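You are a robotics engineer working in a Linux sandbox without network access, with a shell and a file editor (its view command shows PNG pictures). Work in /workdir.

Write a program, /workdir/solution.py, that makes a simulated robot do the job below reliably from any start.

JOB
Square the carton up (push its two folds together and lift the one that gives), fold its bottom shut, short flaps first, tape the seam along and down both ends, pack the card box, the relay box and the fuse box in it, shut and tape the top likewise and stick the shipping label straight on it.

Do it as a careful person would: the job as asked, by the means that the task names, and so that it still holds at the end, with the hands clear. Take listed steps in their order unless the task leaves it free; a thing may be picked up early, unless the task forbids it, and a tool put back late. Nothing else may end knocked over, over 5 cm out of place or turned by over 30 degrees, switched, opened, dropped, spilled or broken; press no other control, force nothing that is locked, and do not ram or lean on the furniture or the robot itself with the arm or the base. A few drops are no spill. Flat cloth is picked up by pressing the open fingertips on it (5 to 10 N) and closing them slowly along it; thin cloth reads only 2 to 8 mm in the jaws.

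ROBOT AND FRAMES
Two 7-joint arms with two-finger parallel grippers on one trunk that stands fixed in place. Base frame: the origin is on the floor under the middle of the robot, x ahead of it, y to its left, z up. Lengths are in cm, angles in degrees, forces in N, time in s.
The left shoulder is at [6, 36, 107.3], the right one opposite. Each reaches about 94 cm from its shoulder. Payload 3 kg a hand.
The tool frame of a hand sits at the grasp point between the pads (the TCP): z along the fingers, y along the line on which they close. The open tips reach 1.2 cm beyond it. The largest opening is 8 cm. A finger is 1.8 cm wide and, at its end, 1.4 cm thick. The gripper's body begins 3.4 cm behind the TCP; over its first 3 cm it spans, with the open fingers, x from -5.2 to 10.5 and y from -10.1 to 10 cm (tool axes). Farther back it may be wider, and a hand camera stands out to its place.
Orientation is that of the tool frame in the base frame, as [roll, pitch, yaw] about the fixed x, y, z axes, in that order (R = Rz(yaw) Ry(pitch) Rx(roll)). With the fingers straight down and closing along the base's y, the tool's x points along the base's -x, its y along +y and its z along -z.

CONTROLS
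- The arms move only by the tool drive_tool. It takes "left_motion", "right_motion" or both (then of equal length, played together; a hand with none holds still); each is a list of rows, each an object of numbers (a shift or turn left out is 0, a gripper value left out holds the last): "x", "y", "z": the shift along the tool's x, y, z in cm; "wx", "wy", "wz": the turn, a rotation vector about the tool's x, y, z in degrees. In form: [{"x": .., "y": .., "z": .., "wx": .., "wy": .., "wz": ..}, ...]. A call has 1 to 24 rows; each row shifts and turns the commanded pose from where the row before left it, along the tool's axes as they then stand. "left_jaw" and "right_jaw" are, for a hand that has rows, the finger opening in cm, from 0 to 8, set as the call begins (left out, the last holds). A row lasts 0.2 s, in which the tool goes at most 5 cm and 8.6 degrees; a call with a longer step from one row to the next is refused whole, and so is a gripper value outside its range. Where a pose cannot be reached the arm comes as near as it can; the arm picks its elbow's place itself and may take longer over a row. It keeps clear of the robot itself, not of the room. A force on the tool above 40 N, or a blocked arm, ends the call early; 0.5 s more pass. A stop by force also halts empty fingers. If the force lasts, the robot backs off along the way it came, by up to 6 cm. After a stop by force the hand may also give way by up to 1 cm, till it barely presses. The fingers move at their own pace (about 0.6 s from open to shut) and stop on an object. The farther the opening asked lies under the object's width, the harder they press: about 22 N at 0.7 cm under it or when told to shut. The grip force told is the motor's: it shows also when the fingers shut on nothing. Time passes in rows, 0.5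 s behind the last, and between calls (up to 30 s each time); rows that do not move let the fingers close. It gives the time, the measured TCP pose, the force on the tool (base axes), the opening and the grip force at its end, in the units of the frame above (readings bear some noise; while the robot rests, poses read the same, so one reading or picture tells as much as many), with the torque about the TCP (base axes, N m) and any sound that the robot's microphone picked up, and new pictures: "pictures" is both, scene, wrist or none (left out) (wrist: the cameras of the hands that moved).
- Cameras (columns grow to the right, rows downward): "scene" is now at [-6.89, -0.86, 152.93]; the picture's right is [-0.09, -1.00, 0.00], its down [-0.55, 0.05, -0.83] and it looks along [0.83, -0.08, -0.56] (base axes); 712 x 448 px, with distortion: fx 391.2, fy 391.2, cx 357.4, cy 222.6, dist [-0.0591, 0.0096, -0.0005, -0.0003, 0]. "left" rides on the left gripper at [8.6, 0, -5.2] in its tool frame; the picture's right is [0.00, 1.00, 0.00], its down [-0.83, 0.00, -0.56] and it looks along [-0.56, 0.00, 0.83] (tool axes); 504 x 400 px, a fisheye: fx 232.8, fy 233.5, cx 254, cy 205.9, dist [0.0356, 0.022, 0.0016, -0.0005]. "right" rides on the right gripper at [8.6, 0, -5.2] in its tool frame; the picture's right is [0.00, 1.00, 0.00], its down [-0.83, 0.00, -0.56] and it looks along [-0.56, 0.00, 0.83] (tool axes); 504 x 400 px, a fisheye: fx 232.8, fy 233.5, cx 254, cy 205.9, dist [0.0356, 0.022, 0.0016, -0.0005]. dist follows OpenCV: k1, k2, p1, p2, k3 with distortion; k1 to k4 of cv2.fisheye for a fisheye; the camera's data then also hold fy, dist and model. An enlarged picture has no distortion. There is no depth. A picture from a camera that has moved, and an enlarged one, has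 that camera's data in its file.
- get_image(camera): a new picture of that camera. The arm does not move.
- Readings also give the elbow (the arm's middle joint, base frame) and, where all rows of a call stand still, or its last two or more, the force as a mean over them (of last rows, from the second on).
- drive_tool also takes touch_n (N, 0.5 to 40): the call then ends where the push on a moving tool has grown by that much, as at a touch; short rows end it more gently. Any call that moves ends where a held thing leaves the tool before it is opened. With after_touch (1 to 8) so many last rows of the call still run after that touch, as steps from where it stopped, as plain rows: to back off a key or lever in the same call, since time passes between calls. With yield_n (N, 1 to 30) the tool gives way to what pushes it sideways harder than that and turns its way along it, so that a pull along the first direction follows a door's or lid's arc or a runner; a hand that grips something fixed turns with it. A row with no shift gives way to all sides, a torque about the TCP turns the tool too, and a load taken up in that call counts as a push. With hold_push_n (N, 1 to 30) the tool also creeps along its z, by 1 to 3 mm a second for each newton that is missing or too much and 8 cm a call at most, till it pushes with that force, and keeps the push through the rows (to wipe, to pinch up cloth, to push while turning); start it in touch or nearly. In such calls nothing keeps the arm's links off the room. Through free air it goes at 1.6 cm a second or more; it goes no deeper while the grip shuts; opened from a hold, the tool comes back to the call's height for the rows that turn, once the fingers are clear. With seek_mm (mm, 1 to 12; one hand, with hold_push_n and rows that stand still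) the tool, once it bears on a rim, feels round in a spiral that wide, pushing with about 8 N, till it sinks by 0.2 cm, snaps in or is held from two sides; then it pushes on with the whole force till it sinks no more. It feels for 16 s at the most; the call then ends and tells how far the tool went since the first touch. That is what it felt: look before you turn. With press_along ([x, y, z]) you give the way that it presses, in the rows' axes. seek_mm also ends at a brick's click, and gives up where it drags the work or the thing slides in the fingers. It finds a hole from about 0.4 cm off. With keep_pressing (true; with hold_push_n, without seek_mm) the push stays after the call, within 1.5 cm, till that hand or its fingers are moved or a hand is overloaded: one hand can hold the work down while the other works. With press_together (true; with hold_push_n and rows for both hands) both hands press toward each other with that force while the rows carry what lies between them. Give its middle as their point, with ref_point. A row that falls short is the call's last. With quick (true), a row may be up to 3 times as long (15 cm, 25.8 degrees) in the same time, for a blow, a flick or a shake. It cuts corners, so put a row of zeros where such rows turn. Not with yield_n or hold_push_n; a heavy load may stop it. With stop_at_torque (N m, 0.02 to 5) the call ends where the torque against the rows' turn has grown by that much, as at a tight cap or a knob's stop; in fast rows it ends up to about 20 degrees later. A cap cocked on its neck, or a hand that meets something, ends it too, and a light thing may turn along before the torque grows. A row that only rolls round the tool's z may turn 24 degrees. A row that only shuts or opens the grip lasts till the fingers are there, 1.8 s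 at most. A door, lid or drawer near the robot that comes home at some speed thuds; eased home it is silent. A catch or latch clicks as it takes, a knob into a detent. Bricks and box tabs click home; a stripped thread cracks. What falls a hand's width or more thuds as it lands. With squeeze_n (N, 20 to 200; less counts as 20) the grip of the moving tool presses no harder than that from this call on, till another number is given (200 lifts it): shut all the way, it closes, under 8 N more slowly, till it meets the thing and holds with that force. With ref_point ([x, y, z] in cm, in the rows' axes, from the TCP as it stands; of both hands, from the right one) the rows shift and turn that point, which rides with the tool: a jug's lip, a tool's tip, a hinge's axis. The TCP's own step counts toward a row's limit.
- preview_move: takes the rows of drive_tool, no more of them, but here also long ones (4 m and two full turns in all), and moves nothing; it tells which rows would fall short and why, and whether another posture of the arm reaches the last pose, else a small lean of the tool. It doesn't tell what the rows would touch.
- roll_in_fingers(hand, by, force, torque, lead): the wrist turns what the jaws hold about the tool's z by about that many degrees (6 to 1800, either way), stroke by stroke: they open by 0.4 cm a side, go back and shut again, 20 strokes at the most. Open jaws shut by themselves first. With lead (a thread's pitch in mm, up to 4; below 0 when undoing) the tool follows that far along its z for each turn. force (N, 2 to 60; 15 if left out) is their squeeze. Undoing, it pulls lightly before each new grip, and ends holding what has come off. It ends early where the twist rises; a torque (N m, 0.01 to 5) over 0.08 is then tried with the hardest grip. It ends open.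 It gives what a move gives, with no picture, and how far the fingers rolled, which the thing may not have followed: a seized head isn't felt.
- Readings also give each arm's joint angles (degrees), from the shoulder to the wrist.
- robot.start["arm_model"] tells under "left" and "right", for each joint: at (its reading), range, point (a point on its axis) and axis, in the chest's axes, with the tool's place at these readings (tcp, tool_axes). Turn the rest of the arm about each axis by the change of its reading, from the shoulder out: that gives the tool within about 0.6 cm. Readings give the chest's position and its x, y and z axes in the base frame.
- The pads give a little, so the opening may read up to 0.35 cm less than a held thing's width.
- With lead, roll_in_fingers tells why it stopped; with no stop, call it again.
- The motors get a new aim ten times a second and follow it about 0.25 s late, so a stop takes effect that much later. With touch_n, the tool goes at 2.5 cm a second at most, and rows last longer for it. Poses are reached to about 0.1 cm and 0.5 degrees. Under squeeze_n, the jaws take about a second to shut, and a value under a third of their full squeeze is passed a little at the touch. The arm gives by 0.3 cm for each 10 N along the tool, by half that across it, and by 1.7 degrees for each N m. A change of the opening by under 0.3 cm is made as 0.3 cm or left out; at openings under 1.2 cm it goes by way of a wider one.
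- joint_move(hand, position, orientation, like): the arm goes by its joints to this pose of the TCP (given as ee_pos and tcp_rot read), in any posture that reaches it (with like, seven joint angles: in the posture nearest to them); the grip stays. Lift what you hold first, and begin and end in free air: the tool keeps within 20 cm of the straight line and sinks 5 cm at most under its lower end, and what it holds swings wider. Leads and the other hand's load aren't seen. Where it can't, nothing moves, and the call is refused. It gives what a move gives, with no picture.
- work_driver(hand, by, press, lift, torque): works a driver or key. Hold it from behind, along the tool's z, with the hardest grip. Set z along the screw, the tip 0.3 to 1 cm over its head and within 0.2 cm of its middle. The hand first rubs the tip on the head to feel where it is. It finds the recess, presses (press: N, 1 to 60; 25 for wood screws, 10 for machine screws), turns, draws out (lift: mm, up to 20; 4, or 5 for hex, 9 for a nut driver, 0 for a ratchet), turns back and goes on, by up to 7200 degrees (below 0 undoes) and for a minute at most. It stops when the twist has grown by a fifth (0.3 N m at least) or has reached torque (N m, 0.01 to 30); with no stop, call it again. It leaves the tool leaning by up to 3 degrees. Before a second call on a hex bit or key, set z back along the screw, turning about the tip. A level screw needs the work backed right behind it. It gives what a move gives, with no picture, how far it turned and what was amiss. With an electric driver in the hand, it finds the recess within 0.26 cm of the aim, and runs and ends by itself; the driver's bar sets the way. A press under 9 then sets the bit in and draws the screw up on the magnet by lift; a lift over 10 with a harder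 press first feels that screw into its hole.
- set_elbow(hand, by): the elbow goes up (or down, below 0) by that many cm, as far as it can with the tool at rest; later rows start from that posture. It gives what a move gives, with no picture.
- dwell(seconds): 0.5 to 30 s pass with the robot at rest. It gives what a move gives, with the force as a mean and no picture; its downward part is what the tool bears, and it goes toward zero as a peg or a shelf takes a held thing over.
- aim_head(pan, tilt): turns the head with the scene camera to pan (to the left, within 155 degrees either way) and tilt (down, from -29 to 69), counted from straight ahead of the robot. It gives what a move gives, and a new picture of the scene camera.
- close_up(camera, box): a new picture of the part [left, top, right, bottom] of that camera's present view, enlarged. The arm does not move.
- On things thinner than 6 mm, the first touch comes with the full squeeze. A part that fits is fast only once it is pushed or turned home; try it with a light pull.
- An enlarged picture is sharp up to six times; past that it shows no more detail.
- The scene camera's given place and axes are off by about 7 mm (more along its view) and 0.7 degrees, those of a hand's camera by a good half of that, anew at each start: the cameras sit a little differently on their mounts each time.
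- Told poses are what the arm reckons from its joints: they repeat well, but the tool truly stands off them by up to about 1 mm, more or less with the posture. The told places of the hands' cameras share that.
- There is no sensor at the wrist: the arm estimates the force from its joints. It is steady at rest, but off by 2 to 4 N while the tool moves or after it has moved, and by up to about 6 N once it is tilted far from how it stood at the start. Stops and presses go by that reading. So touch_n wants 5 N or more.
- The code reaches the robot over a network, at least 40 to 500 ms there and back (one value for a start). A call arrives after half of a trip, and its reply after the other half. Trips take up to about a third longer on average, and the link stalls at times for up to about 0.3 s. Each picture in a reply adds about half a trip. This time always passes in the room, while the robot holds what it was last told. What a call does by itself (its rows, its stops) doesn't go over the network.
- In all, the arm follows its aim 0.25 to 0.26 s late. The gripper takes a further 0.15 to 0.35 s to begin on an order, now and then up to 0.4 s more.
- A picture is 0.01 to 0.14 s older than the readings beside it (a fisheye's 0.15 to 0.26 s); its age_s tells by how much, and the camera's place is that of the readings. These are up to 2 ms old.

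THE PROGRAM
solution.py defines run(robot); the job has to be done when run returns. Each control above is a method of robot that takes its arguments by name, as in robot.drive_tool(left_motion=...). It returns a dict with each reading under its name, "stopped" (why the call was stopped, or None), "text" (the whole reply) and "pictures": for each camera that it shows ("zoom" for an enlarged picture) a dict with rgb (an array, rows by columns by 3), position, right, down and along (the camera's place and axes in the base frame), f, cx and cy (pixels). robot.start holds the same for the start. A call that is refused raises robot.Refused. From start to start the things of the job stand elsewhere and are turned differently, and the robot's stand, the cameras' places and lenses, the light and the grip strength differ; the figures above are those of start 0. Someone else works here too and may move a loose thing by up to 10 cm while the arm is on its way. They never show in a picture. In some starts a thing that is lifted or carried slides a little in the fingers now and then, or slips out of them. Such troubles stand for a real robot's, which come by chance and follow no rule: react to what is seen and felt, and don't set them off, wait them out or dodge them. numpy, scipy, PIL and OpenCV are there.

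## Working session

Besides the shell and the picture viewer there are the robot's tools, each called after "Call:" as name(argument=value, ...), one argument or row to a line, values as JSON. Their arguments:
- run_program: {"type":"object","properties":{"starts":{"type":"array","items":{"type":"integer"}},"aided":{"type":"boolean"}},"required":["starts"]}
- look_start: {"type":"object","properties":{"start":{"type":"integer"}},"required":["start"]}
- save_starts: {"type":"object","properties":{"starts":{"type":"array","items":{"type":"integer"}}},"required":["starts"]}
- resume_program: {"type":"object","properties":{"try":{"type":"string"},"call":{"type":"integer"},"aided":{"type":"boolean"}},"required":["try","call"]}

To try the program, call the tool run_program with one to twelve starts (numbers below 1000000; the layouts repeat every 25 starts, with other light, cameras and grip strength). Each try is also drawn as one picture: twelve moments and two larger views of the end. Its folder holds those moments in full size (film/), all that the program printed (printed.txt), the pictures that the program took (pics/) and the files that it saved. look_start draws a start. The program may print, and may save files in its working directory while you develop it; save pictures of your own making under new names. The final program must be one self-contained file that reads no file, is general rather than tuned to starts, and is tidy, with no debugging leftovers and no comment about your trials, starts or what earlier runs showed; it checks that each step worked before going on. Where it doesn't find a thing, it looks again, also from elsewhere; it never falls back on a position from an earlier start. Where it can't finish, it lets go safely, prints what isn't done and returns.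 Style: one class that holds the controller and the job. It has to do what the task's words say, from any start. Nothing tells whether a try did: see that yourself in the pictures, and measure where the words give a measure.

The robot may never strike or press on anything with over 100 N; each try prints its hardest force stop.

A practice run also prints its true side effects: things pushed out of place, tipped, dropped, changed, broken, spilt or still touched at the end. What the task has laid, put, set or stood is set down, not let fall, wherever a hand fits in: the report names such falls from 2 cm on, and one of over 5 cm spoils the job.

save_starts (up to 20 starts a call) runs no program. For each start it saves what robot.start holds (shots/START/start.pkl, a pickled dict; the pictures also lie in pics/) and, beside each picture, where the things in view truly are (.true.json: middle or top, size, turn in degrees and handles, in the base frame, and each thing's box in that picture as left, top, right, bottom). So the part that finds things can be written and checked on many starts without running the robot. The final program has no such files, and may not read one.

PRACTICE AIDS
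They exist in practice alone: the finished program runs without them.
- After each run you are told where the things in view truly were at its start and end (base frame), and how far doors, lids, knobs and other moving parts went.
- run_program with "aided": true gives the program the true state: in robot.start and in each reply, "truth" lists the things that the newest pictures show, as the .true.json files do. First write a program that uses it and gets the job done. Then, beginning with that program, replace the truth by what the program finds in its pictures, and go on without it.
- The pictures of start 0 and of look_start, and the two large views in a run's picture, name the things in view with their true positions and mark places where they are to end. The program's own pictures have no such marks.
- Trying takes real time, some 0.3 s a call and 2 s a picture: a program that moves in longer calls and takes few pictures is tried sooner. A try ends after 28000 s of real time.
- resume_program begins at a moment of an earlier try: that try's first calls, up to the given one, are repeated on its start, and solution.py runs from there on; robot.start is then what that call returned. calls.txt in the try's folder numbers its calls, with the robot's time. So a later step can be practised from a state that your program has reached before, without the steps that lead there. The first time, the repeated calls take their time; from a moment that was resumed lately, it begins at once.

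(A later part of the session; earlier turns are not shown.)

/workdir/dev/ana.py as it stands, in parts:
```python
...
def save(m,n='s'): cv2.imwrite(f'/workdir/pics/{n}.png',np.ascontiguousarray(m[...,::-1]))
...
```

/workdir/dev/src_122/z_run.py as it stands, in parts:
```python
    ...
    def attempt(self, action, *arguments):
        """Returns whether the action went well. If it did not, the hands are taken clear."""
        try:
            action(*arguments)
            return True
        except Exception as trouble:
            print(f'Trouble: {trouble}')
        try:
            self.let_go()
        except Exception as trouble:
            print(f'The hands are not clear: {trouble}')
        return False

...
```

Call:
run_program(
  starts=[108,111,0,4,9,13,16,19],
  aided=true,
)

```text
start 108: the program ran to its end; ended at 890 s after 519 calls; force stops 0; side effects: none; picture: runs/125_start108/film.png
truly, at the start (base frame, cm): carton middle [73.1, -32.5, 74.2], turned -78.0 degrees; card box middle [66.6, 8.6, 75.8], turned -179.0 degrees; carton inside top [68.7, -33.5, 82.8], turned -78.0 degrees; relay box middle [62.1, -2.2, 75.4], turned 4.0 degrees; fuse box middle [81.5, 12.0, 75.6], turned 134.0 degrees; shipping label middle [86.8, -3.4, 81.5], turned -98.0 degrees; carton left bottom flap middle [63.5, -31.0, 74.9], turned to 0.0 degrees (shut 90.0, open 0.0); carton front bottom flap middle [63.9, -34.5, 74.2], turned to 0.0 degrees (shut 90.0, open 0.0)
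truly, at the end (base frame, cm): carton middle [63.4, 6.4, 87.6], turned 175.0 degrees; card box middle [67.0, 25.0, 75.8], turned -179.0 degrees; carton inside top [62.6, -2.3, 92.1], turned 175.0 degrees; relay box middle [81.9, 22.0, 75.4], turned 0.0 degrees; fuse box middle [81.5, 12.0, 75.6], turned 134.0 degrees; shipping label middle [86.8, -3.4, 81.5], turned -97.0 degrees
truly, parts that move: carton left bottom flap turns from 90 (shut) to 0 (open) degrees: 0 at the start, 0 to 164.6 on the way, 88.4 at the end; carton front bottom flap turns from 90 (shut) to 0 (open) degrees: 0 at the start, -0.1 to 90.3 on the way, 51.3 at the end; carton back bottom flap turns from 90 (shut) to 0 (open) degrees: 0 at the start, -0.3 to 90.3 on the way, 53.1 at the end; carton left wall turns from 90 (shut) to 0 (open) degrees: 2 at the start, 2 to 134 on the way, 88.7 at the end; carton back wall turns from 90 (shut) to 0 (open) degrees: 178 at the start, 46 to 178 on the way, 91.3 at the end; carton left top flap turns from 90 (shut) to 0 (open) degrees: 0 at the start, 0 to 0.9 on the way, 0.9 at the end; carton front top flap turns from 90 (shut) to 0 (open) degrees: 0 at the start, 0 to 4.6 on the way, 1.7 at the end; carton back top flap turns from 90 (shut) to 0 (open) degrees: 0 at the start, -1.5 to 1.3 on the way, 0.3 at the end
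FAILED tape the bottom RuntimeError('given up') [('work', 1852)]
end at stage 6
drops 2 recovered 1

start 111: the program ran to its end; ended at 540 s after 333 calls; force stops 0; side effects: none; picture: runs/125_start111/film.png
truly, at the start (base frame, cm): carton middle [66.0, -20.0, 74.2], turned -87.0 degrees; card box middle [71.7, 1.0, 75.8], turned 16.0 degrees; carton inside top [61.5, -20.2, 82.8], turned -87.0 degrees; relay box middle [68.7, 9.6, 75.4], turned 0.0 degrees; fuse box middle [68.4, 19.4, 75.6], turned -36.0 degrees; shipping label middle [89.3, 9.4, 81.5], turned -70.0 degrees; carton back bottom flap middle [57.4, -37.4, 75.2], turned to 0.0 degrees (shut 90.0, open 0.0); carton back wall middle [66.8, -36.9, 75.2], turned to 178.0 degrees (shut 90.0, open 0.0); carton right bottom flap middle [58.0, -40.8, 74.5], turned to -0.0 degrees (shut 90.0, open 0.0); carton back top flap middle [76.1, -36.5, 75.2], turned to 0.0 degrees (shut 90.0, open 0.0); carton front bottom flap middle [56.6, -20.4, 74.2], turned to 0.0 degrees (shut 90.0, open 0.0); carton left bottom flap middle [56.8, -16.9, 74.9], turned to 0.0 degrees (shut 90.0, open 0.0); carton left wall middle [65.8, -16.4, 74.9], turned to 2.0 degrees (shut 90.0, open 0.0); label feeder middle [91.7, 10.3, 77.7], turned -70.0 degrees; carton front top flap middle [75.4, -19.5, 74.2], turned to 0.0 degrees (shut 90.0, open 0.0); carton left top flap middle [74.8, -16.0, 74.9], turned to 0.0 degrees (shut 90.0, open 0.0)
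truly, at the end (base frame, cm): carton middle [69.8, -2.4, 87.6], turned 174.0 degrees; card box middle [69.6, 29.6, 75.8], turned 0.0 degrees; carton inside top [68.9, -11.1, 92.1], turned 174.0 degrees; relay box middle [74.2, 8.7, 75.4], turned 0.0 degrees; fuse box middle [74.6, 19.1, 75.6], turned 0.0 degrees; shipping label middle [89.3, 9.4, 81.5], turned -70.0 degrees
truly, parts that move: carton back bottom flap turns from 90 (shut) to 0 (open) degrees: 0 at the start, -0.2 to 90.3 on the way, 90 at the end; carton back wall turns from 90 (shut) to 0 (open) degrees: 178 at the start, 47.7 to 178 on the way, 91.2 at the end; carton right bottom flap turns from 90 (shut) to 0 (open) degrees: -0 at the start, -0 to 169 on the way, 89.7 at the end; carton back top flap turns from 90 (shut) to 0 (open) degrees: 0 at the start, -1 to 0.9 on the way, 0.4 at the end; carton front bottom flap turns from 90 (shut) to 0 (open) degrees: 0 at the start, 0 to 90.3 on the way, 90 at the end; carton left bottom flap turns from 90 (shut) to 0 (open) degrees: 0 at the start, 0 to 165.9 on the way, 89.7 at the end; carton left wall turns from 90 (shut) to 0 (open) degrees: 2 at the start, 2 to 132.3 on the way, 88.8 at the end; carton front top flap turns from 90 (shut) to 0 (open) degrees: 0 at the start, 0 to 2 on the way, 1.6 at the end
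FAILED tape the bottom RuntimeError('given up') [('work', 1852)]
end at stage 6
drops 1 recovered 0

start 0: the program ran to its end; ended at 682 s after 380 calls; force stops 0; side effects: none; picture: runs/125_start0/film.png
truly, at the start (base frame, cm): card box middle [64.8, 27.5, 75.8], turned 29.0 degrees; carton inside top [72.0, -17.6, 82.8], turned -99.0 degrees; relay box middle [69.8, 1.3, 75.4], turned -180.0 degrees; fuse box middle [68.4, 10.9, 75.6], turned 76.0 degrees; shipping label middle [84.0, 4.9, 81.5], turned -79.0 degrees; carton back bottom flap middle [64.4, -33.5, 75.2], turned to 0.0 degrees (shut 90.0, open 0.0); carton front bottom flap middle [67.1, -16.8, 74.2], turned to 0.0 degrees (shut 90.0, open 0.0); carton right bottom flap middle [64.2, -37.0, 74.5], turned to -0.0 degrees (shut 90.0, open 0.0); carton left bottom flap middle [68.1, -13.3, 74.9], turned to 0.0 degrees (shut 90.0, open 0.0); carton back wall middle [73.6, -35.0, 75.2], turned to 178.0 degrees (shut 90.0, open 0.0); carton left wall middle [77.0, -14.8, 74.9], turned to 2.0 degrees (shut 90.0, open 0.0); label feeder middle [86.5, 5.4, 77.7], turned -79.0 degrees
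truly, at the end (base frame, cm): carton middle [24.7, -19.7, 5.2], turned 20.0 degrees; card box middle [64.8, 27.5, 75.8], turned 29.0 degrees; carton inside top [27.8, -28.2, 1.4], turned 20.0 degrees; relay box middle [74.3, 20.9, 75.4], turned -180.0 degrees; fuse box middle [78.8, 30.0, 75.6], turned 90.0 degrees; shipping label middle [84.0, 4.9, 81.5], turned -79.0 degrees
truly, parts that move: carton back bottom flap turns from 90 (shut) to 0 (open) degrees: 0 at the start, -0.2 to 90.3 on the way, 90.3 at the end; carton front bottom flap turns from 90 (shut) to 0 (open) degrees: 0 at the start, 0 to 90.3 on the way, 90.3 at the end; carton right bottom flap turns from 90 (shut) to 0 (open) degrees: -0 at the start, -0.1 to 166.1 on the way, 90.1 at the end; carton left bottom flap turns from 90 (shut) to 0 (open) degrees: 0 at the start, 0 to 168.8 on the way, 90.3 at the end; carton back wall turns from 90 (shut) to 0 (open) degrees: 178 at the start, 46 to 178 on the way, 92.3 at the end; carton left wall turns from 90 (shut) to 0 (open) degrees: 2 at the start, 2 to 134 on the way, 87.7 at the end; carton back top flap turns from 90 (shut) to 0 (open) degrees: 0 at the start, -0.2 to 0.6 on the way, -0.1 at the end; carton front top flap turns from 90 (shut) to 0 (open) degrees: 0 at the start, 0 to 2.9 on the way, 2.8 at the end
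FAILED tape the bottom RuntimeError('given up') [('work', 1852)]
end at stage 6
drops 1 recovered 0

start 4: the program ran to its end; ended at 777 s after 447 calls; force stops 0; side effects: none; picture: runs/125_start4/film.png
truly, at the start (base frame, cm): carton middle [69.7, -19.7, 74.2], turned -75.0 degrees; card box middle [68.2, -1.7, 75.8], turned -2.0 degrees; carton inside top [65.4, -20.9, 82.8], turned -75.0 degrees; relay box middle [70.2, 13.7, 75.4], turned -9.0 degrees; fuse box middle [69.3, 24.4, 75.6], turned -81.0 degrees; shipping label middle [89.8, 4.4, 81.5], turned -118.0 degrees; carton back bottom flap middle [65.2, -38.6, 75.2], turned to 0.0 degrees (shut 90.0, open 0.0); carton front bottom flap middle [60.7, -22.2, 74.2], turned to 0.0 degrees (shut 90.0, open 0.0); carton left bottom flap middle [60.1, -18.7, 74.9], turned to 0.0 degrees (shut 90.0, open 0.0); carton back wall middle [74.2, -36.1, 75.2], turned to 178.0 degrees (shut 90.0, open 0.0); carton left wall middle [68.8, -16.3, 74.9], turned to 2.0 degrees (shut 90.0, open 0.0); carton back top flap middle [83.3, -33.6, 75.2], turned to 0.0 degrees (shut 90.0, open 0.0); carton front top flap middle [78.7, -17.2, 74.2], turned to 0.0 degrees (shut 90.0, open 0.0); carton left top flap middle [77.4, -14.0, 74.9], turned to 0.0 degrees (shut 90.0, open 0.0); label feeder middle [92.1, 3.2, 77.7], turned -118.0 degrees; red tape gun middle [80.8, -56.4, 76.9], turned 0.0 degrees
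truly, at the end (base frame, cm): carton middle [63.2, 6.6, 87.6], turned 174.0 degrees; card box middle [68.0, 34.5, 75.8], turned 0.0 degrees; carton inside top [62.3, -2.1, 92.1], turned 174.0 degrees; relay box middle [74.8, 13.4, 75.4], turned 0.0 degrees; fuse box middle [69.8, 25.8, 75.6], turned -90.0 degrees; shipping label middle [89.8, 4.4, 81.5], turned -118.0 degrees
truly, parts that move: carton back bottom flap turns from 90 (shut) to 0 (open) degrees: 0 at the start, -0.2 to 90.3 on the way, 52.6 at the end; carton front bottom flap turns from 90 (shut) to 0 (open) degrees: 0 at the start, 0 to 90.1 on the way, 52 at the end; carton left bottom flap turns from 90 (shut) to 0 (open) degrees: 0 at the start, 0 to 162.1 on the way, 87.6 at the end; carton back wall turns from 90 (shut) to 0 (open) degrees: 178 at the start, 45.7 to 178 on the way, 90.2 at the end; carton left wall turns from 90 (shut) to 0 (open) degrees: 2 at the start, 2 to 134.3 on the way, 89.8 at the end; carton back top flap turns from 90 (shut) to 0 (open) degrees: 0 at the start, -0.9 to 0.7 on the way, -0.1 at the end; carton front top flap turns from 90 (shut) to 0 (open) degrees: 0 at the start, 0 to 7.4 on the way, 1.9 at the end; carton left top flap turns from 90 (shut) to 0 (open) degrees: 0 at the start, 0 to 1.3 on the way, 1.3 at the end
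FAILED tape the bottom RuntimeError('given up') [('work', 1852)]
end at stage 6
drops 2 recovered 1

start 9: the program ran to its end; ended at 643 s after 359 calls; force stops 0; side effects: none; picture: runs/125_start9/film.png
truly, at the start (base frame, cm): carton middle [73.8, -28.5, 74.2], turned -90.0 degrees; card box middle [77.2, -8.1, 75.8], turned 92.0 degrees; carton inside top [69.3, -28.5, 82.8], turned -90.0 degrees; relay box middle [82.1, 9.9, 75.4], turned -93.0 degrees; fuse box middle [64.1, 5.9, 75.6], turned -100.0 degrees; shipping label middle [86.8, -4.0, 81.5], turned -90.0 degrees; carton left bottom flap middle [64.8, -25.0, 74.9], turned to 0.0 degrees (shut 90.0, open 0.0); carton front bottom flap middle [64.4, -28.5, 74.2], turned to 0.0 degrees (shut 90.0, open 0.0); carton back bottom flap middle [64.4, -45.5, 75.2], turned to 0.0 degrees (shut 90.0, open 0.0); carton right bottom flap middle [64.8, -49.0, 74.5], turned to -0.0 degrees (shut 90.0, open 0.0); carton left wall middle [73.8, -25.0, 74.9], turned to 2.0 degrees (shut 90.0, open 0.0); carton back wall middle [73.8, -45.5, 75.2], turned to 178.0 degrees (shut 90.0, open 0.0); carton left top flap middle [82.8, -25.0, 74.9], turned to 0.0 degrees (shut 90.0, open 0.0); carton front top flap middle [83.2, -28.5, 74.2], turned to 0.0 degrees (shut 90.0, open 0.0)
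truly, at the end (base frame, cm): carton middle [63.4, 1.6, 87.6], turned 174.0 degrees; card box middle [70.0, 24.9, 75.8], turned -1.0 degrees; carton inside top [62.5, -7.0, 92.1], turned 174.0 degrees; relay box middle [82.1, 9.9, 75.4], turned -93.0 degrees; fuse box middle [71.4, 9.9, 75.6], turned -90.0 degrees; shipping label middle [86.8, -4.0, 81.5], turned -90.0 degrees
truly, parts that move: carton left bottom flap turns from 90 (shut) to 0 (open) degrees: 0 at the start, 0 to 167.7 on the way, 88.2 at the end; carton front bottom flap turns from 90 (shut) to 0 (open) degrees: 0 at the start, 0 to 89.6 on the way, 51.8 at the end; carton back bottom flap turns from 90 (shut) to 0 (open) degrees: 0 at the start, -0.1 to 90.3 on the way, 51.2 at the end; carton right bottom flap turns from 90 (shut) to 0 (open) degrees: -0 at the start, -0 to 165.8 on the way, 88.1 at the end; carton left wall turns from 90 (shut) to 0 (open) degrees: 2 at the start, 2 to 134.2 on the way, 89 at the end; carton back wall turns from 90 (shut) to 0 (open) degrees: 178 at the start, 45.8 to 178 on the way, 91 at the end; carton left top flap turns from 90 (shut) to 0 (open) degrees: 0 at the start, 0 to 10 on the way, 1.4 at the end; carton front top flap turns from 90 (shut) to 0 (open) degrees: 0 at the start, 0 to 3.3 on the way, 1.6 at the end
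FAILED tape the bottom RuntimeError('given up') [('work', 1852)]
end at stage 6
drops 1 recovered 0

start 13: the program ran to its end; ended at 709 s after 412 calls; force stops 0; side effects: none; picture: runs/125_start13/film.png
truly, at the start (base frame, cm): carton middle [72.1, -26.8, 74.2], turned -94.0 degrees; card box middle [66.4, -5.6, 75.8], turned 1.0 degrees; carton inside top [67.6, -26.5, 82.8], turned -94.0 degrees; relay box middle [69.1, 5.4, 75.4], turned 78.0 degrees; fuse box middle [66.5, 18.8, 75.6], turned -103.0 degrees; shipping label middle [86.2, -3.9, 81.5], turned -100.0 degrees; carton left bottom flap middle [63.3, -22.7, 74.9], turned to 0.0 degrees (shut 90.0, open 0.0); carton front bottom flap middle [62.7, -26.2, 74.2], turned to 0.0 degrees (shut 90.0, open 0.0); carton back bottom flap middle [61.5, -43.1, 75.2], turned to 0.0 degrees (shut 90.0, open 0.0); carton right bottom flap middle [61.7, -46.6, 74.5], turned to -0.0 degrees (shut 90.0, open 0.0); carton left wall middle [72.3, -23.3, 74.9], turned to 2.0 degrees (shut 90.0, open 0.0); label feeder middle [88.8, -4.4, 77.7], turned -100.0 degrees; carton back wall middle [70.9, -43.8, 75.2], turned to 178.0 degrees (shut 90.0, open 0.0)
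truly, at the end (base frame, cm): carton middle [62.9, 6.7, 87.6], turned 174.0 degrees; card box middle [78.8, 11.7, 75.8], turned -45.0 degrees; carton inside top [62.0, -1.9, 92.1], turned 174.0 degrees; relay box middle [59.4, 25.1, 75.4], turned 45.0 degrees; fuse box middle [69.8, 26.6, 75.6], turned -90.0 degrees; shipping label middle [86.2, -3.9, 81.5], turned -100.0 degrees
truly, parts that move: carton left bottom flap turns from 90 (shut) to 0 (open) degrees: 0 at the start, 0 to 166.7 on the way, 88.5 at the end; carton front bottom flap turns from 90 (shut) to 0 (open) degrees: 0 at the start, 0 to 89.8 on the way, 51.3 at the end; carton back bottom flap turns from 90 (shut) to 0 (open) degrees: 0 at the start, -0.1 to 90.3 on the way, 50.9 at the end; carton right bottom flap turns from 90 (shut) to 0 (open) degrees: -0 at the start, -0.1 to 165.5 on the way, 88.6 at the end; carton left wall turns from 90 (shut) to 0 (open) degrees: 2 at the start, 2 to 133.5 on the way, 91.4 at the end; carton back wall turns from 90 (shut) to 0 (open) degrees: 178 at the start, 46.5 to 178 on the way, 88.6 at the end; carton back top flap turns from 90 (shut) to 0 (open) degrees: 0 at the start, -1.5 to 1.1 on the way, -1.4 at the end; carton front top flap turns from 90 (shut) to 0 (open) degrees: 0 at the start, 0 to 3.5 on the way, 1.3 at the end
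FAILED tape the bottom RuntimeError('given up') [('work', 1852)]
end at stage 6
drops 1 recovered 0

start 16: the program ran to its end; ended at 876 s after 463 calls; force stops 0; side effects: none; picture: runs/125_start16/film.png
truly, at the start (base frame, cm): carton middle [69.7, -27.0, 74.2], turned -82.0 degrees; card box middle [69.3, 1.6, 75.8], turned -50.0 degrees; carton inside top [65.3, -27.6, 82.8], turned -82.0 degrees; relay box middle [84.8, 20.2, 75.4], turned 153.0 degrees; fuse box middle [67.5, 18.3, 75.6], turned 85.0 degrees; shipping label middle [88.6, -2.7, 81.5], turned -89.0 degrees; carton left bottom flap middle [60.3, -24.8, 74.9], turned to 0.0 degrees (shut 90.0, open 0.0); carton front bottom flap middle [60.4, -28.3, 74.2], turned to 0.0 degrees (shut 90.0, open 0.0); carton back bottom flap middle [62.8, -45.2, 75.2], turned to 0.0 degrees (shut 90.0, open 0.0); carton left wall middle [69.2, -23.5, 74.9], turned to 2.0 degrees (shut 90.0, open 0.0); carton back wall middle [72.1, -43.8, 75.2], turned to 178.0 degrees (shut 90.0, open 0.0)
truly, at the end (base frame, cm): carton middle [69.4, -11.6, 87.6], turned 167.0 degrees; card box middle [69.0, 28.5, 75.8], turned 0.0 degrees; carton inside top [67.4, -20.1, 92.1], turned 167.0 degrees; relay box middle [84.9, 20.3, 75.4], turned 153.0 degrees; fuse box middle [76.0, 15.3, 75.6], turned 87.0 degrees; shipping label middle [88.6, -2.7, 81.5], turned -89.0 degrees; carton back bottom flap middle [66.2, -25.3, 95.4], turned to 51.2 degrees (shut 90.0, open 0.0)
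truly, parts that move: carton left bottom flap turns from 90 (shut) to 0 (open) degrees: 0 at the start, 0 to 168 on the way, 88.1 at the end; carton front bottom flap turns from 90 (shut) to 0 (open) degrees: 0 at the start, 0 to 89.3 on the way, 51.8 at the end; carton back bottom flap turns from 90 (shut) to 0 (open) degrees: 0 at the start, 0 to 89.6 on the way, 51.2 at the end; carton left wall turns from 90 (shut) to 0 (open) degrees: 2 at the start, 2 to 133.8 on the way, 90 at the end; carton back wall turns from 90 (shut) to 0 (open) degrees: 178 at the start, 46.2 to 178 on the way, 90 at the end; carton back top flap turns from 90 (shut) to 0 (open) degrees: 0 at the start, -0.8 to 0.7 on the way, 0.1 at the end; carton front top flap turns from 90 (shut) to 0 (open) degrees: 0 at the start, -0.1 to 3.1 on the way, 2.5 at the end; carton left top flap turns from 90 (shut) to 0 (open) degrees: 0 at the start, 0 to 0 on the way, 0 at the end
FAILED tape the bottom RuntimeError('given up') [('work', 1852)]
end at stage 6
drops 1 recovered 0

start 19: the program ran to its end; ended at 910 s after 517 calls; force stops 0; side effects: none; picture: runs/125_start19/film.png
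truly, at the start (base frame, cm): carton middle [76.1, -31.2, 74.2], turned -111.0 degrees; card box middle [65.1, -10.3, 75.8], turned 6.0 degrees; carton inside top [71.9, -29.6, 82.8], turned -111.0 degrees; relay box middle [63.2, -0.8, 75.4], turned -20.0 degrees; fuse box middle [74.0, 15.2, 75.6], turned -116.0 degrees; shipping label middle [86.6, -4.7, 81.5], turned -70.0 degrees; carton back bottom flap middle [61.3, -43.8, 75.2], turned to 0.0 degrees (shut 90.0, open 0.0); carton right bottom flap middle [60.5, -47.2, 74.5], turned to -0.0 degrees (shut 90.0, open 0.0); label feeder middle [89.0, -3.9, 77.7], turned -70.0 degrees; carton front bottom flap middle [67.3, -27.9, 74.2], turned to 0.0 degrees (shut 90.0, open 0.0); carton left bottom flap middle [68.9, -24.7, 74.9], turned to 0.0 degrees (shut 90.0, open 0.0); carton back wall middle [70.1, -47.1, 75.2], turned to 178.0 degrees (shut 90.0, open 0.0)
truly, at the end (base frame, cm): carton middle [68.8, -11.3, 87.6], turned 167.0 degrees; card box middle [65.5, 24.9, 75.8], turned 0.0 degrees; carton inside top [66.9, -19.7, 92.1], turned 167.0 degrees; relay box middle [80.6, 24.9, 75.4], turned 0.0 degrees; fuse box middle [74.0, 15.2, 75.6], turned -116.0 degrees; shipping label middle [86.6, -4.7, 81.5], turned -70.0 degrees; carton back bottom flap middle [65.2, -24.7, 95.4], turned to 52.3 degrees (shut 90.0, open 0.0); carton back wall middle [64.5, -28.1, 87.6], turned to 91.9 degrees (shut 90.0, open 0.0)
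truly, parts that move: carton back bottom flap turns from 90 (shut) to 0 (open) degrees: 0 at the start, -0.3 to 90.3 on the way, 52.3 at the end; carton right bottom flap turns from 90 (shut) to 0 (open) degrees: -0 at the start, -0.1 to 169.1 on the way, 88.8 at the end; carton front bottom flap turns from 90 (shut) to 0 (open) degrees: 0 at the start, 0 to 90.3 on the way, 52.8 at the end; carton left bottom flap turns from 90 (shut) to 0 (open) degrees: 0 at the start, 0 to 166.2 on the way, 88.8 at the end; carton back wall turns from 90 (shut) to 0 (open) degrees: 178 at the start, 46.7 to 178 on the way, 91.9 at the end; carton back top flap turns from 90 (shut) to 0 (open) degrees: 0 at the start, -1.3 to 5.4 on the way, 0.3 at the end; carton left wall turns from 90 (shut) to 0 (open) degrees: 2 at the start, 2 to 133.3 on the way, 88.1 at the end; carton front top flap turns from 90 (shut) to 0 (open) degrees: 0 at the start, -0.8 to 5 on the way, 2.5 at the end
FAILED tape the bottom RuntimeError('given up') [('work', 1852)]
end at stage 6
drops 2 recovered 1
```

```bash
cd /workdir && for s in 108 111 0 4 9 13 16 19; do echo == $s; grep -E "^DROP|spot #|option|slide|^Trouble|RETRIEVED" runs/125_start$s/dev.txt | grep -v "test drop" | sed 's/np.float64//g; s/ \+/ /g; s/\.\( \|\]\)/\1/g; s/Trouble: /!/; s/the commanded.*//' | cut -c1-110 | head -16; done
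```

```text
== 108
!stopped in row 8 (right hand): the held thing left the tool; 
 spot #220 [ 69.1 -81.6 78.4] [ 90 -6 -28] true [69.1, -81.4, 78.6] carton [ 66 -20 -10]
 option handle (-8.0, -10, 0, -90, 0, (0.2), 0)
 spot #242 [ 69 -57.8 77 ] [-1 -1 -2] true [69.1, -57.7, 76.9] carton [ 66 -20 -10]
RETRIEVED gun 54 s
 slide [ 68 -20 -7] False
DROP over row 2 of 12 call 282
 spot #298 [ 74.4 -42.6 76.5] [ 179 -4 -141] true [74.5, -42.7, 76.7] carton [ 67 -19 -7]
 option handle (-8.0, -10, 180, 180, 0, (0.2), 0)
 spot #320 [ 68.5 -60 76.6] [-180 -3 -15] true [68.6, -60.0, 76.7] carton [ 67 -19 -7]
 option handle (-8.0, 0, 0, 180, 0, (0.2), 0)
 spot #344 [ 69 -58.4 77 ] [ 0 -0 -15] true [69.1, -58.3, 76.9] carton [ 67 -19 -7]
RETRIEVED gun 118 s
DROP lower row 6 of 7 call 366
 spot #384 [ 99.7 -25.1 81.8] [-92 25 136] true [100.1, -25.0, 81.7] carton [ 66 -20 -13]
 slide [62 -2 -6] False
== 111
DROP over row 7 of 12 call 207
 spot #223 [ 99.8 -19.3 76.9] [ 1 1 -46] true [76.7, -21.4, 118.4] carton [ 68 -20 -6]
 slide [ 69 -11 -6] True
 spot #253 [ 99.9 -19.5 77.1] [ -1 2 -44] true [76.7, -21.4, 118.4] carton [ 69 -11 -7]
!the gun cannot be laid out again
 spot #268 [ 99.8 -19.4 77.1] [ -1 1 -45] true [76.7, -21.4, 118.4] carton [ 69 -11 -7]
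!the gun cannot be laid out again
 spot #283 [ 99.9 -19.5 77.1] [ -1 2 -44] true [76.7, -21.4, 118.4] carton [ 69 -11 -7]
!the gun cannot be laid out again
 spot #298 [ 99.9 -19.5 77.1] [ -1 2 -44] true [76.7, -21.4, 118.4] carton [ 69 -11 -7]
!the gun cannot be laid out again
 spot #313 [100.1 -19.6 77 ] [ -2 2 -43] true [76.7, -21.4, 118.4] carton [ 69 -11 -7]
!the gun cannot be laid out again
 spot #328 [ 99.9 -19.5 77.1] [ -1 2 -44] true [76.7, -21.4, 118.4] carton [ 69 -11 -7]
!the gun cannot be laid out again
== 0
DROP over row 9 of 12 call 224
 spot #240 [ 80.4 -21.1 100.2] [-97 26 172] true [78.8, -20.8, 101.5] carton [ 68 -20 -7]
 option handle (-8.0, 10, 0, 90, 0, (0.2), 0)
!the gun is not in the hand
!the carton is not to be seen
!the carton is not to be seen
!the carton is not to be seen
!the carton is not to be seen
!the carton is not to be seen
== 4
DROP over row 2 of 12 call 203
 spot #219 [ 75.5 -20.4 97.8] [-101 -34 -126] true [74.6, -20.1, 98.3] carton [ 67 -20 -6]
 option roller (14.15, -30, 180, 90, 0, 0.3, 0)
!the gun is not in the hand
 spot #239 [ 72.9 -22.4 99.5] [ -97 -8 -120] true [72.9, -22.2, 99.5] carton [ 67 -20 -6]
 option handle (-8.0, -10, 180, 90, 0, (0.2), 0)
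 spot #262 [ 66.3 -63.1 77 ] [ -1 -0 -26] true [66.3, -63.0, 76.9] carton [ 67 -19 -4]
RETRIEVED gun 63 s
DROP lower row 4 of 7 call 284
 spot #300 [ 99.2 -22.7 81.7] [-88 26 146] true [99.2, -22.5, 81.7] carton [ 66 -19 -7]
 slide [62 -2 -6] False
 spot #331 [ 99.2 -22.7 81.7] [-90 26 146] true [99.2, -22.5, 81.7] carton [62 -2 -6]
 option roller (14.15, 20, 0, 90, -22, 0.3, 0)
!stopped in row 3 (right hand): the held thing left the tool; 
 spot #352 [ 94.6 -32.4 79 ] [-93 -21 104] true [95.0, -32.2, 78.9] carton [62 -2 -6]
 option roller (14.15, -20, 0, 90, -22, 0.3, 0)
== 9
DROP over row 4 of 12 call 232
 spot #248 [ 94.5 -20.1 78.9] [102 8 -1] true [72.4, -28.7, 118.1] carton [ 67 -20 -9]
 slide [62 -7 -6] False
 spot #279 [ 94.4 -19.1 78.3] [ 92 -5 -12] true [94.4, -19.1, 78.6] carton [62 -7 -6]
!the gun cannot be laid out again
 spot #294 [ 94.4 -19.1 78.3] [ 92 -5 -12] true [94.4, -19.1, 78.6] carton [62 -7 -6]
!the gun cannot be laid out again
 spot #309 [ 94.4 -19.1 78.3] [ 92 -5 -12] true [94.4, -19.1, 78.6] carton [62 -7 -6]
!the gun cannot be laid out again
 spot #324 [ 94.4 -19.1 78.3] [ 92 -5 -12] true [94.4, -19.1, 78.6] carton [62 -7 -6]
!the gun cannot be laid out again
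 spot #339 [ 94.4 -19.2 78.3] [ 92 -5 -12] true [94.4, -19.1, 78.6] carton [62 -7 -6]
!the gun cannot be laid out again
 spot #354 [ 94.5 -19.1 78.3] [ 93 -4 -10] true [94.4, -19.1, 78.6] carton [62 -7 -6]
!the gun cannot be laid out again
== 13
!stopped in row 5 (left hand): the held thing left the tool; 
RETRIEVED card box 0 s
DROP over row 4 of 12 call 249
 spot #265 [ 96.5 -13.6 78.6] [69 -5 38] true [72.4, -28.5, 118.2] carton [ 66 -20 -9]
 slide [62 -2 -6] False
 spot #296 [ 96.5 -13.6 78.8] [68 -5 38] true [72.4, -28.5, 118.2] carton [62 -2 -6]
 option handle (-14.0, 0, 0, -90, 22, (0.2), 0)
!the gun is not in the hand
 spot #317 [ 96.6 -13.6 78.7] [68 -5 38] true [96.4, -13.6, 78.8] carton [62 -2 -6]
 option handle (-14.0, 0, 0, -90, 22, (0.2), 0)
!the gun is not in the hand
 spot #338 [ 96.5 -13.7 78.7] [67 -5 39] true [96.4, -13.6, 78.8] carton [62 -2 -6]
 option handle (-14.0, 0, 0, -90, 22, (0.2), 0)
!the gun is not in the hand
 spot #359 [ 96.5 -13.6 78.8] [67 -6 39] true [96.4, -13.6, 78.8] carton [62 -2 -6]
 option handle (-14.0, 0, 0, -90, 22, (0.2), 0)
== 16
DROP over row 4 of 12 call 232
 spot #260 [72.5 7.1 79.3] [ -18 12 -138] true [72.6, 7.1, 79.0] carton [ 67 -20 -13]
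 option handle (-4.0, 0, 0, 0, 22, (0.2), 0)
!a hand fell short
 spot #297 [72.6 6.7 79.1] [ -17 12 -137] true [72.7, 6.7, 78.9] carton [ 67 -20 -13]
 option handle (-4.0, 0, 0, 0, 22, (0.2), 0)
!a hand fell short
 spot #334 [72.8 6.3 79.1] [ -16 11 -134] true [72.9, 6.3, 78.8] carton [ 67 -20 -13]
 option handle (-4.0, 0, 0, 0, 22, (0.2), 0)
!a hand fell short
 spot #371 [73.3 6.3 79 ] [ -16 11 -133] true [73.4, 6.3, 78.8] carton [ 67 -20 -13]
 option handle (-4.0, 0, 0, 0, 22, (0.2), 0)
!a hand fell short
 spot #409 [73.7 6.1 79 ] [ -16 11 -132] true [73.8, 6.1, 78.8] carton [ 67 -20 -13]
 option handle (-4.0, 0, 0, 0, 22, (0.2), 0)
!a hand fell short
== 19
DROP over row 2 of 12 call 203
 spot #219 [ 98.5 -27.5 77.3] [ -3 -1 -51] true [98.7, -27.1, 76.9] carton [ 67 -20 -12]
 slide [63 -2 -6] False
 spot #250 [ 98.7 -27.2 77 ] [ -1 0 -49] true [98.7, -27.1, 76.9] carton [63 -2 -6]
 option handle (-11.0, 10, 0, 0, 22, (0.2), 0)
 spot #272 [ 68.9 -60 77 ] [ -2 -0 -50] true [68.8, -60.0, 76.9] carton [63 -1 -2]
 option handle (-8.0, 0, 0, 0, 0, (0.2), 0)
 spot #293 [ 69.2 -60 77 ] [ -1 -1 -15] true [69.1, -60.0, 76.9] carton [63 -1 -2]
RETRIEVED gun 154 s
 slide [ 68 -20 -7] False
DROP lower row 1 of 7 call 335
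!the gun is not to be seen
!the gun is not to be seen
!the gun is not to be seen
 spot #444 [105.9 -18.3 78.9] [ -89 -21 -156] true [105.6, -18.3, 78.9] carton [ 67 -20 -13]
 slide [63 -2 -6] False
```

```bash
cd /workdir && for s in 108 4 16 19; do echo == $s; grep -E "^DROP|spot #|option|slide|^Trouble|RETRIEVED|  #" runs/125_start$s/dev.txt | grep -v "test drop" | sed 's/np.float64//g; s/ \+/ /g; s/\.\( \|\]\)/\1/g; s/Trouble: /!/; s/the commanded.*//; s/true.*carton/c/' | cut -c1-200 | tail -n 17 | uniq; done; python3 - <<'E'
from PIL import Image
import glob
W=Image.new('RGB',(1500,800))
for k,s in enumerate((108,111,0,4,9,13,16,19)):
    i=Image.open(f'/workdir/runs/125_start{s}/film.png').crop((170,660,560,900)); W.paste(i.resize((500,266)),(k%3*500,k//3*266))
W.save('/workdir/pics/s.png')
E
```

```text
== 108
 spot #457 [ 99 -25.7 81.7] [-94 26 121] c [62 -2 -6]
 option roller (14.15, 20, 0, 90, -22, 1.7, 0)
 #460 _drop_call:1914<close_on_gun:1250 ['the right forearm leant on something, up to 27 N']
 #461 _drop_call:1914<grip:681 ['the right forearm leant on something, up to 29 N']
 #462 _drop_call:1914<grip:681 ['the right forearm leant on something, up to 30 N']
!the gun is not in the hand
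 #464 _drop_call:1914<let_go:764 ['the right forearm leant on something, up to 30 N']
 spot #478 [ 98.9 -25.7 81.7] [-93 26 118] c [62 -2 -5]
 option roller (14.15, 30, 0, 90, -35, 1.7, 0)
 #481 _drop_call:1914<close_on_gun:1250 ['the right forearm leant on something, up to 6 N']
 #482 _drop_call:1914<grip:681 ['the right forearm leant on something, up to 8 N']
 #483 _drop_call:1914<grip:681 ['the right forearm leant on something, up to 6 N']
!the gun is not in the hand
 spot #499 [ 98.5 -26.3 81.7] [-92 26 106] c [62 -2 -5]
!the gun cannot be laid out again
 spot #514 [ 98.5 -26.3 81.7] [-91 26 106] c [62 -2 -5]
!the gun cannot be laid out again
== 4
 #336 _drop_call:1914<drag_gun:1361 stopped in row 3 (right hand): the held thing left the tool; 
!stopped in row 3 (right hand): the held thing left the tool; 
 spot #352 [ 94.6 -32.4 79 ] [-93 -21 104] c [62 -2 -6]
 option roller (14.15, -20, 0, 90, -22, 0.3, 0)
!the gun is not in the hand
 spot #373 [ 92.2 -31.7 79 ] [-91 -21 73] c [62 -2 -6]
 option handle (-8.0, -20, 0, 90, -22, (0.2), 0)
!the gun is not in the hand
 spot #394 [ 92 -31.7 79 ] [-91 -21 73] c [62 -2 -6]
 option handle (-8.0, -20, 0, 90, -22, (0.2), 0)
!the gun is not in the hand
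 spot #415 [ 91.9 -31.7 79 ] [-91 -21 72] c [62 -2 -6]
 option handle (-8.0, -20, 0, 90, -22, (0.2), 0)
!the gun is not in the hand
 spot #436 [ 91.9 -31.7 79 ] [-91 -21 71] c [62 -2 -6]
 option handle (-8.0, -20, 0, 90, -22, (0.2), 0)
!the gun is not in the hand
== 16
 #339 _drop_call:1914<drag_gun:1361 ['right hand out of reach, approached as far as the arm can: row 20 (row 20: the arm is stretched; short by 0.8 cm and 0.0 degrees)']
!a hand fell short
 #343 _drop_call:1914<let_go:762 stopped in row 6 (right hand): the force on the tool changed by as much as was asked; 
 spot #371 [73.3 6.3 79 ] [ -16 11 -133] c [ 67 -20 -13]
 option handle (-4.0, 0, 0, 0, 22, (0.2), 0)
 #376 _drop_call:1914<drag_gun:1361 ['right hand out of reach, approached as far as the arm can: row 19 (row 19: the arm is stretched; short by 1.5 cm and 0.0 degrees)']
!a hand fell short
 #381 _drop_call:1914<let_go:762 stopped in row 6 (right hand): the force on the tool changed by as much as was asked; 
 spot #409 [73.7 6.1 79 ] [ -16 11 -132] c [ 67 -20 -13]
 option handle (-4.0, 0, 0, 0, 22, (0.2), 0)
 #414 _drop_call:1914<drag_gun:1361 ['right hand out of reach, approached as far as the arm can: row 18 (row 18: the arm is stretched; short by 0.7 cm and 0.0 degrees)']
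!a hand fell short
 #419 _drop_call:1914<let_go:762 stopped in row 6 (right hand): the force on the tool changed by as much as was asked; 
 spot #447 [74 5.8 78.9] [ -17 9 -129] c [ 67 -20 -13]
 option handle (-4.0, 0, 0, 0, 22, (0.2), 0)
 #452 _drop_call:1914<drag_gun:1361 ['right hand out of reach, approached as far as the arm can: row 16 (row 16: the arm is stretched; short by 0.8 cm and 0.0 degrees)']
!a hand fell short
== 19
 option handle (-8.0, 0, 0, 0, 0, (0.2), 0)
 spot #293 [ 69.2 -60 77 ] [ -1 -1 -15] c [63 -1 -2]
RETRIEVED gun 154 s
 slide [ 68 -20 -7] False
DROP lower row 1 of 7 call 335
!the gun is not to be seen
 spot #444 [105.9 -18.3 78.9] [ -89 -21 -156] c [ 67 -20 -13]
 slide [63 -2 -6] False
 #446 _drop_call:1914<reach:723 ['left hand out of reach, approached as far as the arm can: row 5 (row 5: the arm would meet the other arm; short by 2.2 cm and 0.0 degrees)']
!a hand fell short
!the gun is not to be seen
 spot #503 [102.4 -19.8 83.1] [-92 74 23] c [ 67 -20 -13]
 slide [ 68 -15 -13] True
 #505 _drop_call:1914<reach:723 ['left hand out of reach, approached as far as the arm can: row 5 (row 5: the arm would meet the other arm; short by 2.3 cm and 0.0 degrees)']
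!a hand fell short
```

View /workdir/pics/s.png

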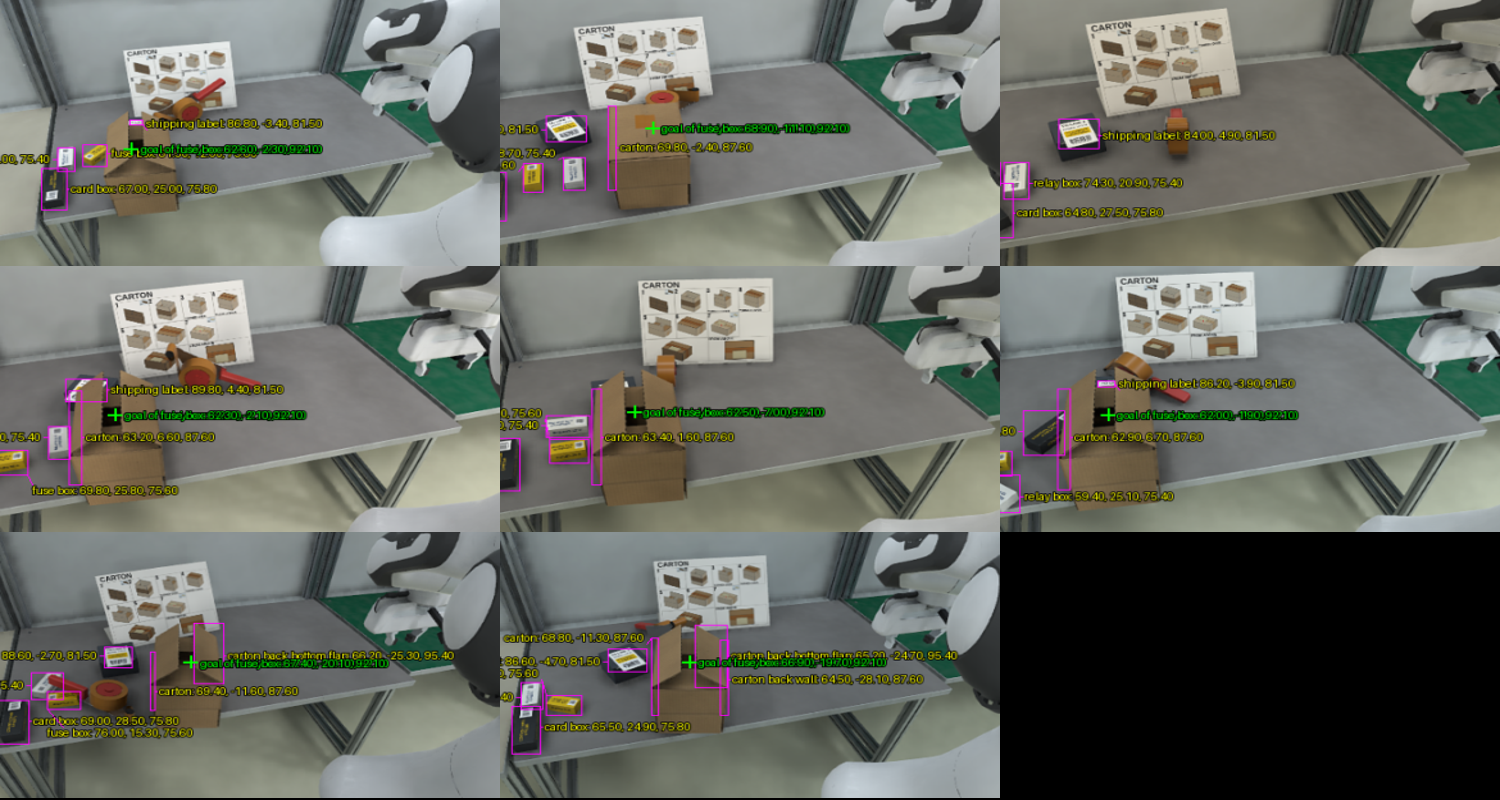

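```bash
cd /workdir; f(){ awk -v a=$2 -v b=$3 '$1>=a && $1<=b {p=1} $1>b && $1+0>0 {p=0} p' runs/125_start$1/log.txt | sed 's/_drop_call:[0-9]*<//' | cut -c1-185; echo; }; f 13 297 303; f 4 332 337; f 4 353 359; f 4 374 380; f 108 416 423; f 0 241 248
```

```text
297 j swing:703<reach:720 r [ 81.2 -23.8 107.9] F[ 0. -0.  0.] M[0.08, 0.01, -0.18] w6.99 q[  7  39   3  61   1  75 -29]
298 d reach:725<grasp_gun:1339 r [ 85.2 -23.3  86. ] F[-0. -0.  1.] M[0.11, 0.08, -0.09] w4.99 q[  7  61   3  56   0  59 -30]
299 d close_on_gun:1250<grasp_gun:1340 r [ 86.  -22.7  76.1] F[-2.  0.  0.] M[-0.11, -0.05, -0.16] w4.99 q[  8  77   3  40   0  58 -30]
300 d grip:681<clasp:685 r [ 86.  -22.6  76.1] F[-2. -1. -0.] M[0.13, -0.09, -0.07] w3.89 q[  8  77   3  40   0  58 -30]
301 d grip:681<close_on_gun:1251 r [ 86.  -22.6  76.1] F[-1. -1. -0.] M[0.13, -0.08, -0.06] w7.51 q[  8  77   3  40   0  58 -30]
303 d let_go:764<let_go:1794 l [ 42.   51.9 115. ] F[ 1. -1.  2.] M[0.08, -0.1, 0.14] w6.99 q[-24 -30   0 137   0  73 -24] | r [ 85.7 -22.9  81. ] F[ 0. -0. -1.] M[0.03, 0.03, -0.32] w7

332 j swing:703<reach:720 r [ 84.1 -17.  107.8] F[-2.  0. -2.] M[-0.1, -0.38, -0.03] w6.97 q[   1   40   16   65    1   57 -144]
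333 d reach:725<grasp_gun:1339 r [ 84.2 -17.1  89.7] F[-2. -1.  0.] M[-0.03, -0.12, -0.21] w7.98 q[   0   51   16   75    0   38 -146]
334 d close_on_gun:1250<grasp_gun:1340 r [ 86.7 -14.5  80.3] F[-1. -1.  0.] M[0.08, -0.14, 0.07] w7.98 q[   5   68   15   57   -3   38 -145]
335 d grip:681<clasp:685 r [ 86.7 -14.5  80.3] F[-1.  1.  0.] M[0.29, -0.18, 0.19] w5.49 q[   4   68   16   58   -2   37 -146]
336 d drag_gun:1361<retrieve_gun:1390 r [ 86.  -15.4  81.8] F[-2. -1. -1.] M[0.0, -0.31, -0.24] w0.00 q[   5   64   13   63    0   37 -146]
      > stopped in row 3 (right hand): the held thing left the tool; the commanded pose is now the measured one

353 j swing:703<reach:720 r [ 87.6 -22.2 107.9] F[-2. -1.  0.] M[-0.01, -0.3, -0.11] w0.00 q[  7  42   3  63  -1  52 -85]
354 d reach:725<grasp_gun:1339 r [ 87.7 -22.3  98.3] F[-2. -0.  0.] M[0.03, -0.19, -0.12] w8.01 q[  8  46   1  70   0  41 -86]
355 d close_on_gun:1250<grasp_gun:1340 r [ 91.5 -21.4  89.2] F[-2.  1.  2.] M[-0.14, -0.14, 0.01] w8.01 q[  9  65   2  50   0  42 -86]
356 d grip:681<clasp:685 r [ 91.5 -21.5  89.1] F[-2. -0.  1.] M[-0.11, -0.15, -0.05] w0.00 q[  9  65   2  50   0  42 -86]
357 d grip:681<close_on_gun:1251 r [ 91.5 -21.5  89.1] F[-2.  0.  1.] M[-0.12, -0.17, -0.06] w8.01 q[  9  65   2  50   0  42 -86]
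359 d let_go:764<let_go:1794 l [ 42.  52. 115.] F[ 3.  2. -2.] M[-0.22, 0.15, -0.04] w6.97 q[-24 -30   0 136   0  74 -24] | r [ 89.6 -21.8  93.7] F[-2. -0. -1.] M[-0.03, -0.3, -0.14] w8

374 j swing:703<reach:720 r [ 86.3 -38.2 107.9] F[-0. -2.  1.] M[0.0, -0.1, 0.0] w8.01 q[  0  37   0  70  -8  53 -62]
375 d reach:725<grasp_gun:1339 r [ 86.2 -38.2  87.1] F[-0. -1.  0.] M[0.07, -0.13, -0.03] w5.01 q[  1  50  -3  78  -8  31 -59]
376 d close_on_gun:1250<grasp_gun:1340 r [ 89.6 -39.3  77.8] F[-3. -0. -0.] M[-0.08, -0.3, 0.16] w5.01 q[  0  70  -2  57  -8  33 -60]
377 d grip:681<clasp:685 r [ 89.7 -39.4  78. ] F[-1. -1.  2.] M[0.22, -0.19, -0.12] w3.95 q[  0  70  -2  56  -8  33 -60]
378 d grip:681<close_on_gun:1251 r [ 89.7 -39.4  77.8] F[-1. -1. -1.] M[-0.08, -0.21, -0.05] w7.45 q[  0  70  -2  57  -8  32 -60]
380 d let_go:764<let_go:1794 l [ 41.9  52.  115. ] F[ 1.  1. -0.] M[-0.09, -0.01, 0.19] w6.97 q[-24 -30   0 136   0  74 -24] | r [ 88.  -38.8  82.4] F[-0. -0.  0.] M[0.06, -0.2, -0.15] 

416 j swing:703<reach:720 r [ 85.5 -17.6 107.9] F[ 2.  0. -1.] M[0.1, 0.08, -0.02] w6.99 q[   4   42   11   63    3   56 -135]
417 d reach:725<grasp_gun:1339 r [ 85.6 -17.4  90.6] F[ 2. -1. -1.] M[0.32, 0.15, 0.19] w7.99 q[   4   51   12   72    2   37 -137]
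418 d close_on_gun:1250<grasp_gun:1340 r [ 88.5 -15.1  81.4] F[ 1. -2.  4.] M[0.09, 0.2, 0.03] w7.99 q[   7   71   11   50    0   39 -136]
419 d grip:681<clasp:685 r [ 88.5 -15.1  81.4] F[-0. -2.  2.] M[0.16, -0.01, -0.03] w0.00 q[   7   71   11   50    0   39 -136]
420 d grip:681<close_on_gun:1251 r [ 88.5 -15.1  81.4] F[ 1. -1. -1.] M[0.21, 0.09, 0.05] w7.99 q[   7   71   11   51    0   39 -136]
422 d let_go:764<let_go:1794 l [ 42.  52. 115.] F[ 1. -0. -1.] M[0.01, 0.27, -0.11] w6.99 q[-25 -30   1 137   0  73 -24] | r [ 87.  -16.3  85.9] F[1. 0. 0.] M[0.08, 0.15, -0.04] w7.99 q
423 j swing:703<reach:720 l [ 42.  52. 110.] F[ 0. -1.  2.] M[0.06, 0.32, -0.21] w6.99 q[-25 -28   1 143   0  66 -24]

241 j swing:703<reach:720 r [ 83.7 -23.  115. ] F[-1.  2.  0.] M[-0.15, -0.1, 0.23] w8.00 q[   6   36    5   60   -1   66 -165]
242 d reach:725<grasp_gun:1339 r [ 83.8 -23.1 115. ] F[-1.  0.  1.] M[-0.07, -0.11, 0.33] w4.99 q[   6   36    5   60   -1   66 -165]
243 d close_on_gun:1250<grasp_gun:1340 r [ 86.6 -22.3 105.4] F[-2.  2.  2.] M[-0.31, -0.02, 0.09] w4.99 q[   6   44    5   60   -2   58 -165]
      > heard: snap, thud, thud, thud
244 d grip:681<clasp:685 r [ 86.6 -22.2 105.5] F[1. 3. 2.] M[-0.45, 0.31, 0.04] w0.00 q[   6   44    5   60   -2   58 -165]
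245 d grip:681<close_on_gun:1251 r [ 86.6 -22.2 105.5] F[1. 3. 2.] M[-0.46, 0.31, 0.08] w7.53 q[   6   44    5   60   -2   58 -165]
247 d let_go:764<let_go:1794 l [ 42.1  52.  115. ] F[ 0. -0. -2.] M[0.03, 0.0, 0.22] w7.97 q[-24 -30   0 136   0  73 -24] | r [ 85.2 -22.6 110.2] F[ 1.  2. -1.] M[-0.14, 0.09, 0.12] w7.
248 j swing:703<reach:720 l [ 42.  52. 110.] F[2. 0. 0.] M[0.12, 0.17, 0.28] w7.97 q[-24 -28   0 143   0  66 -24]
```

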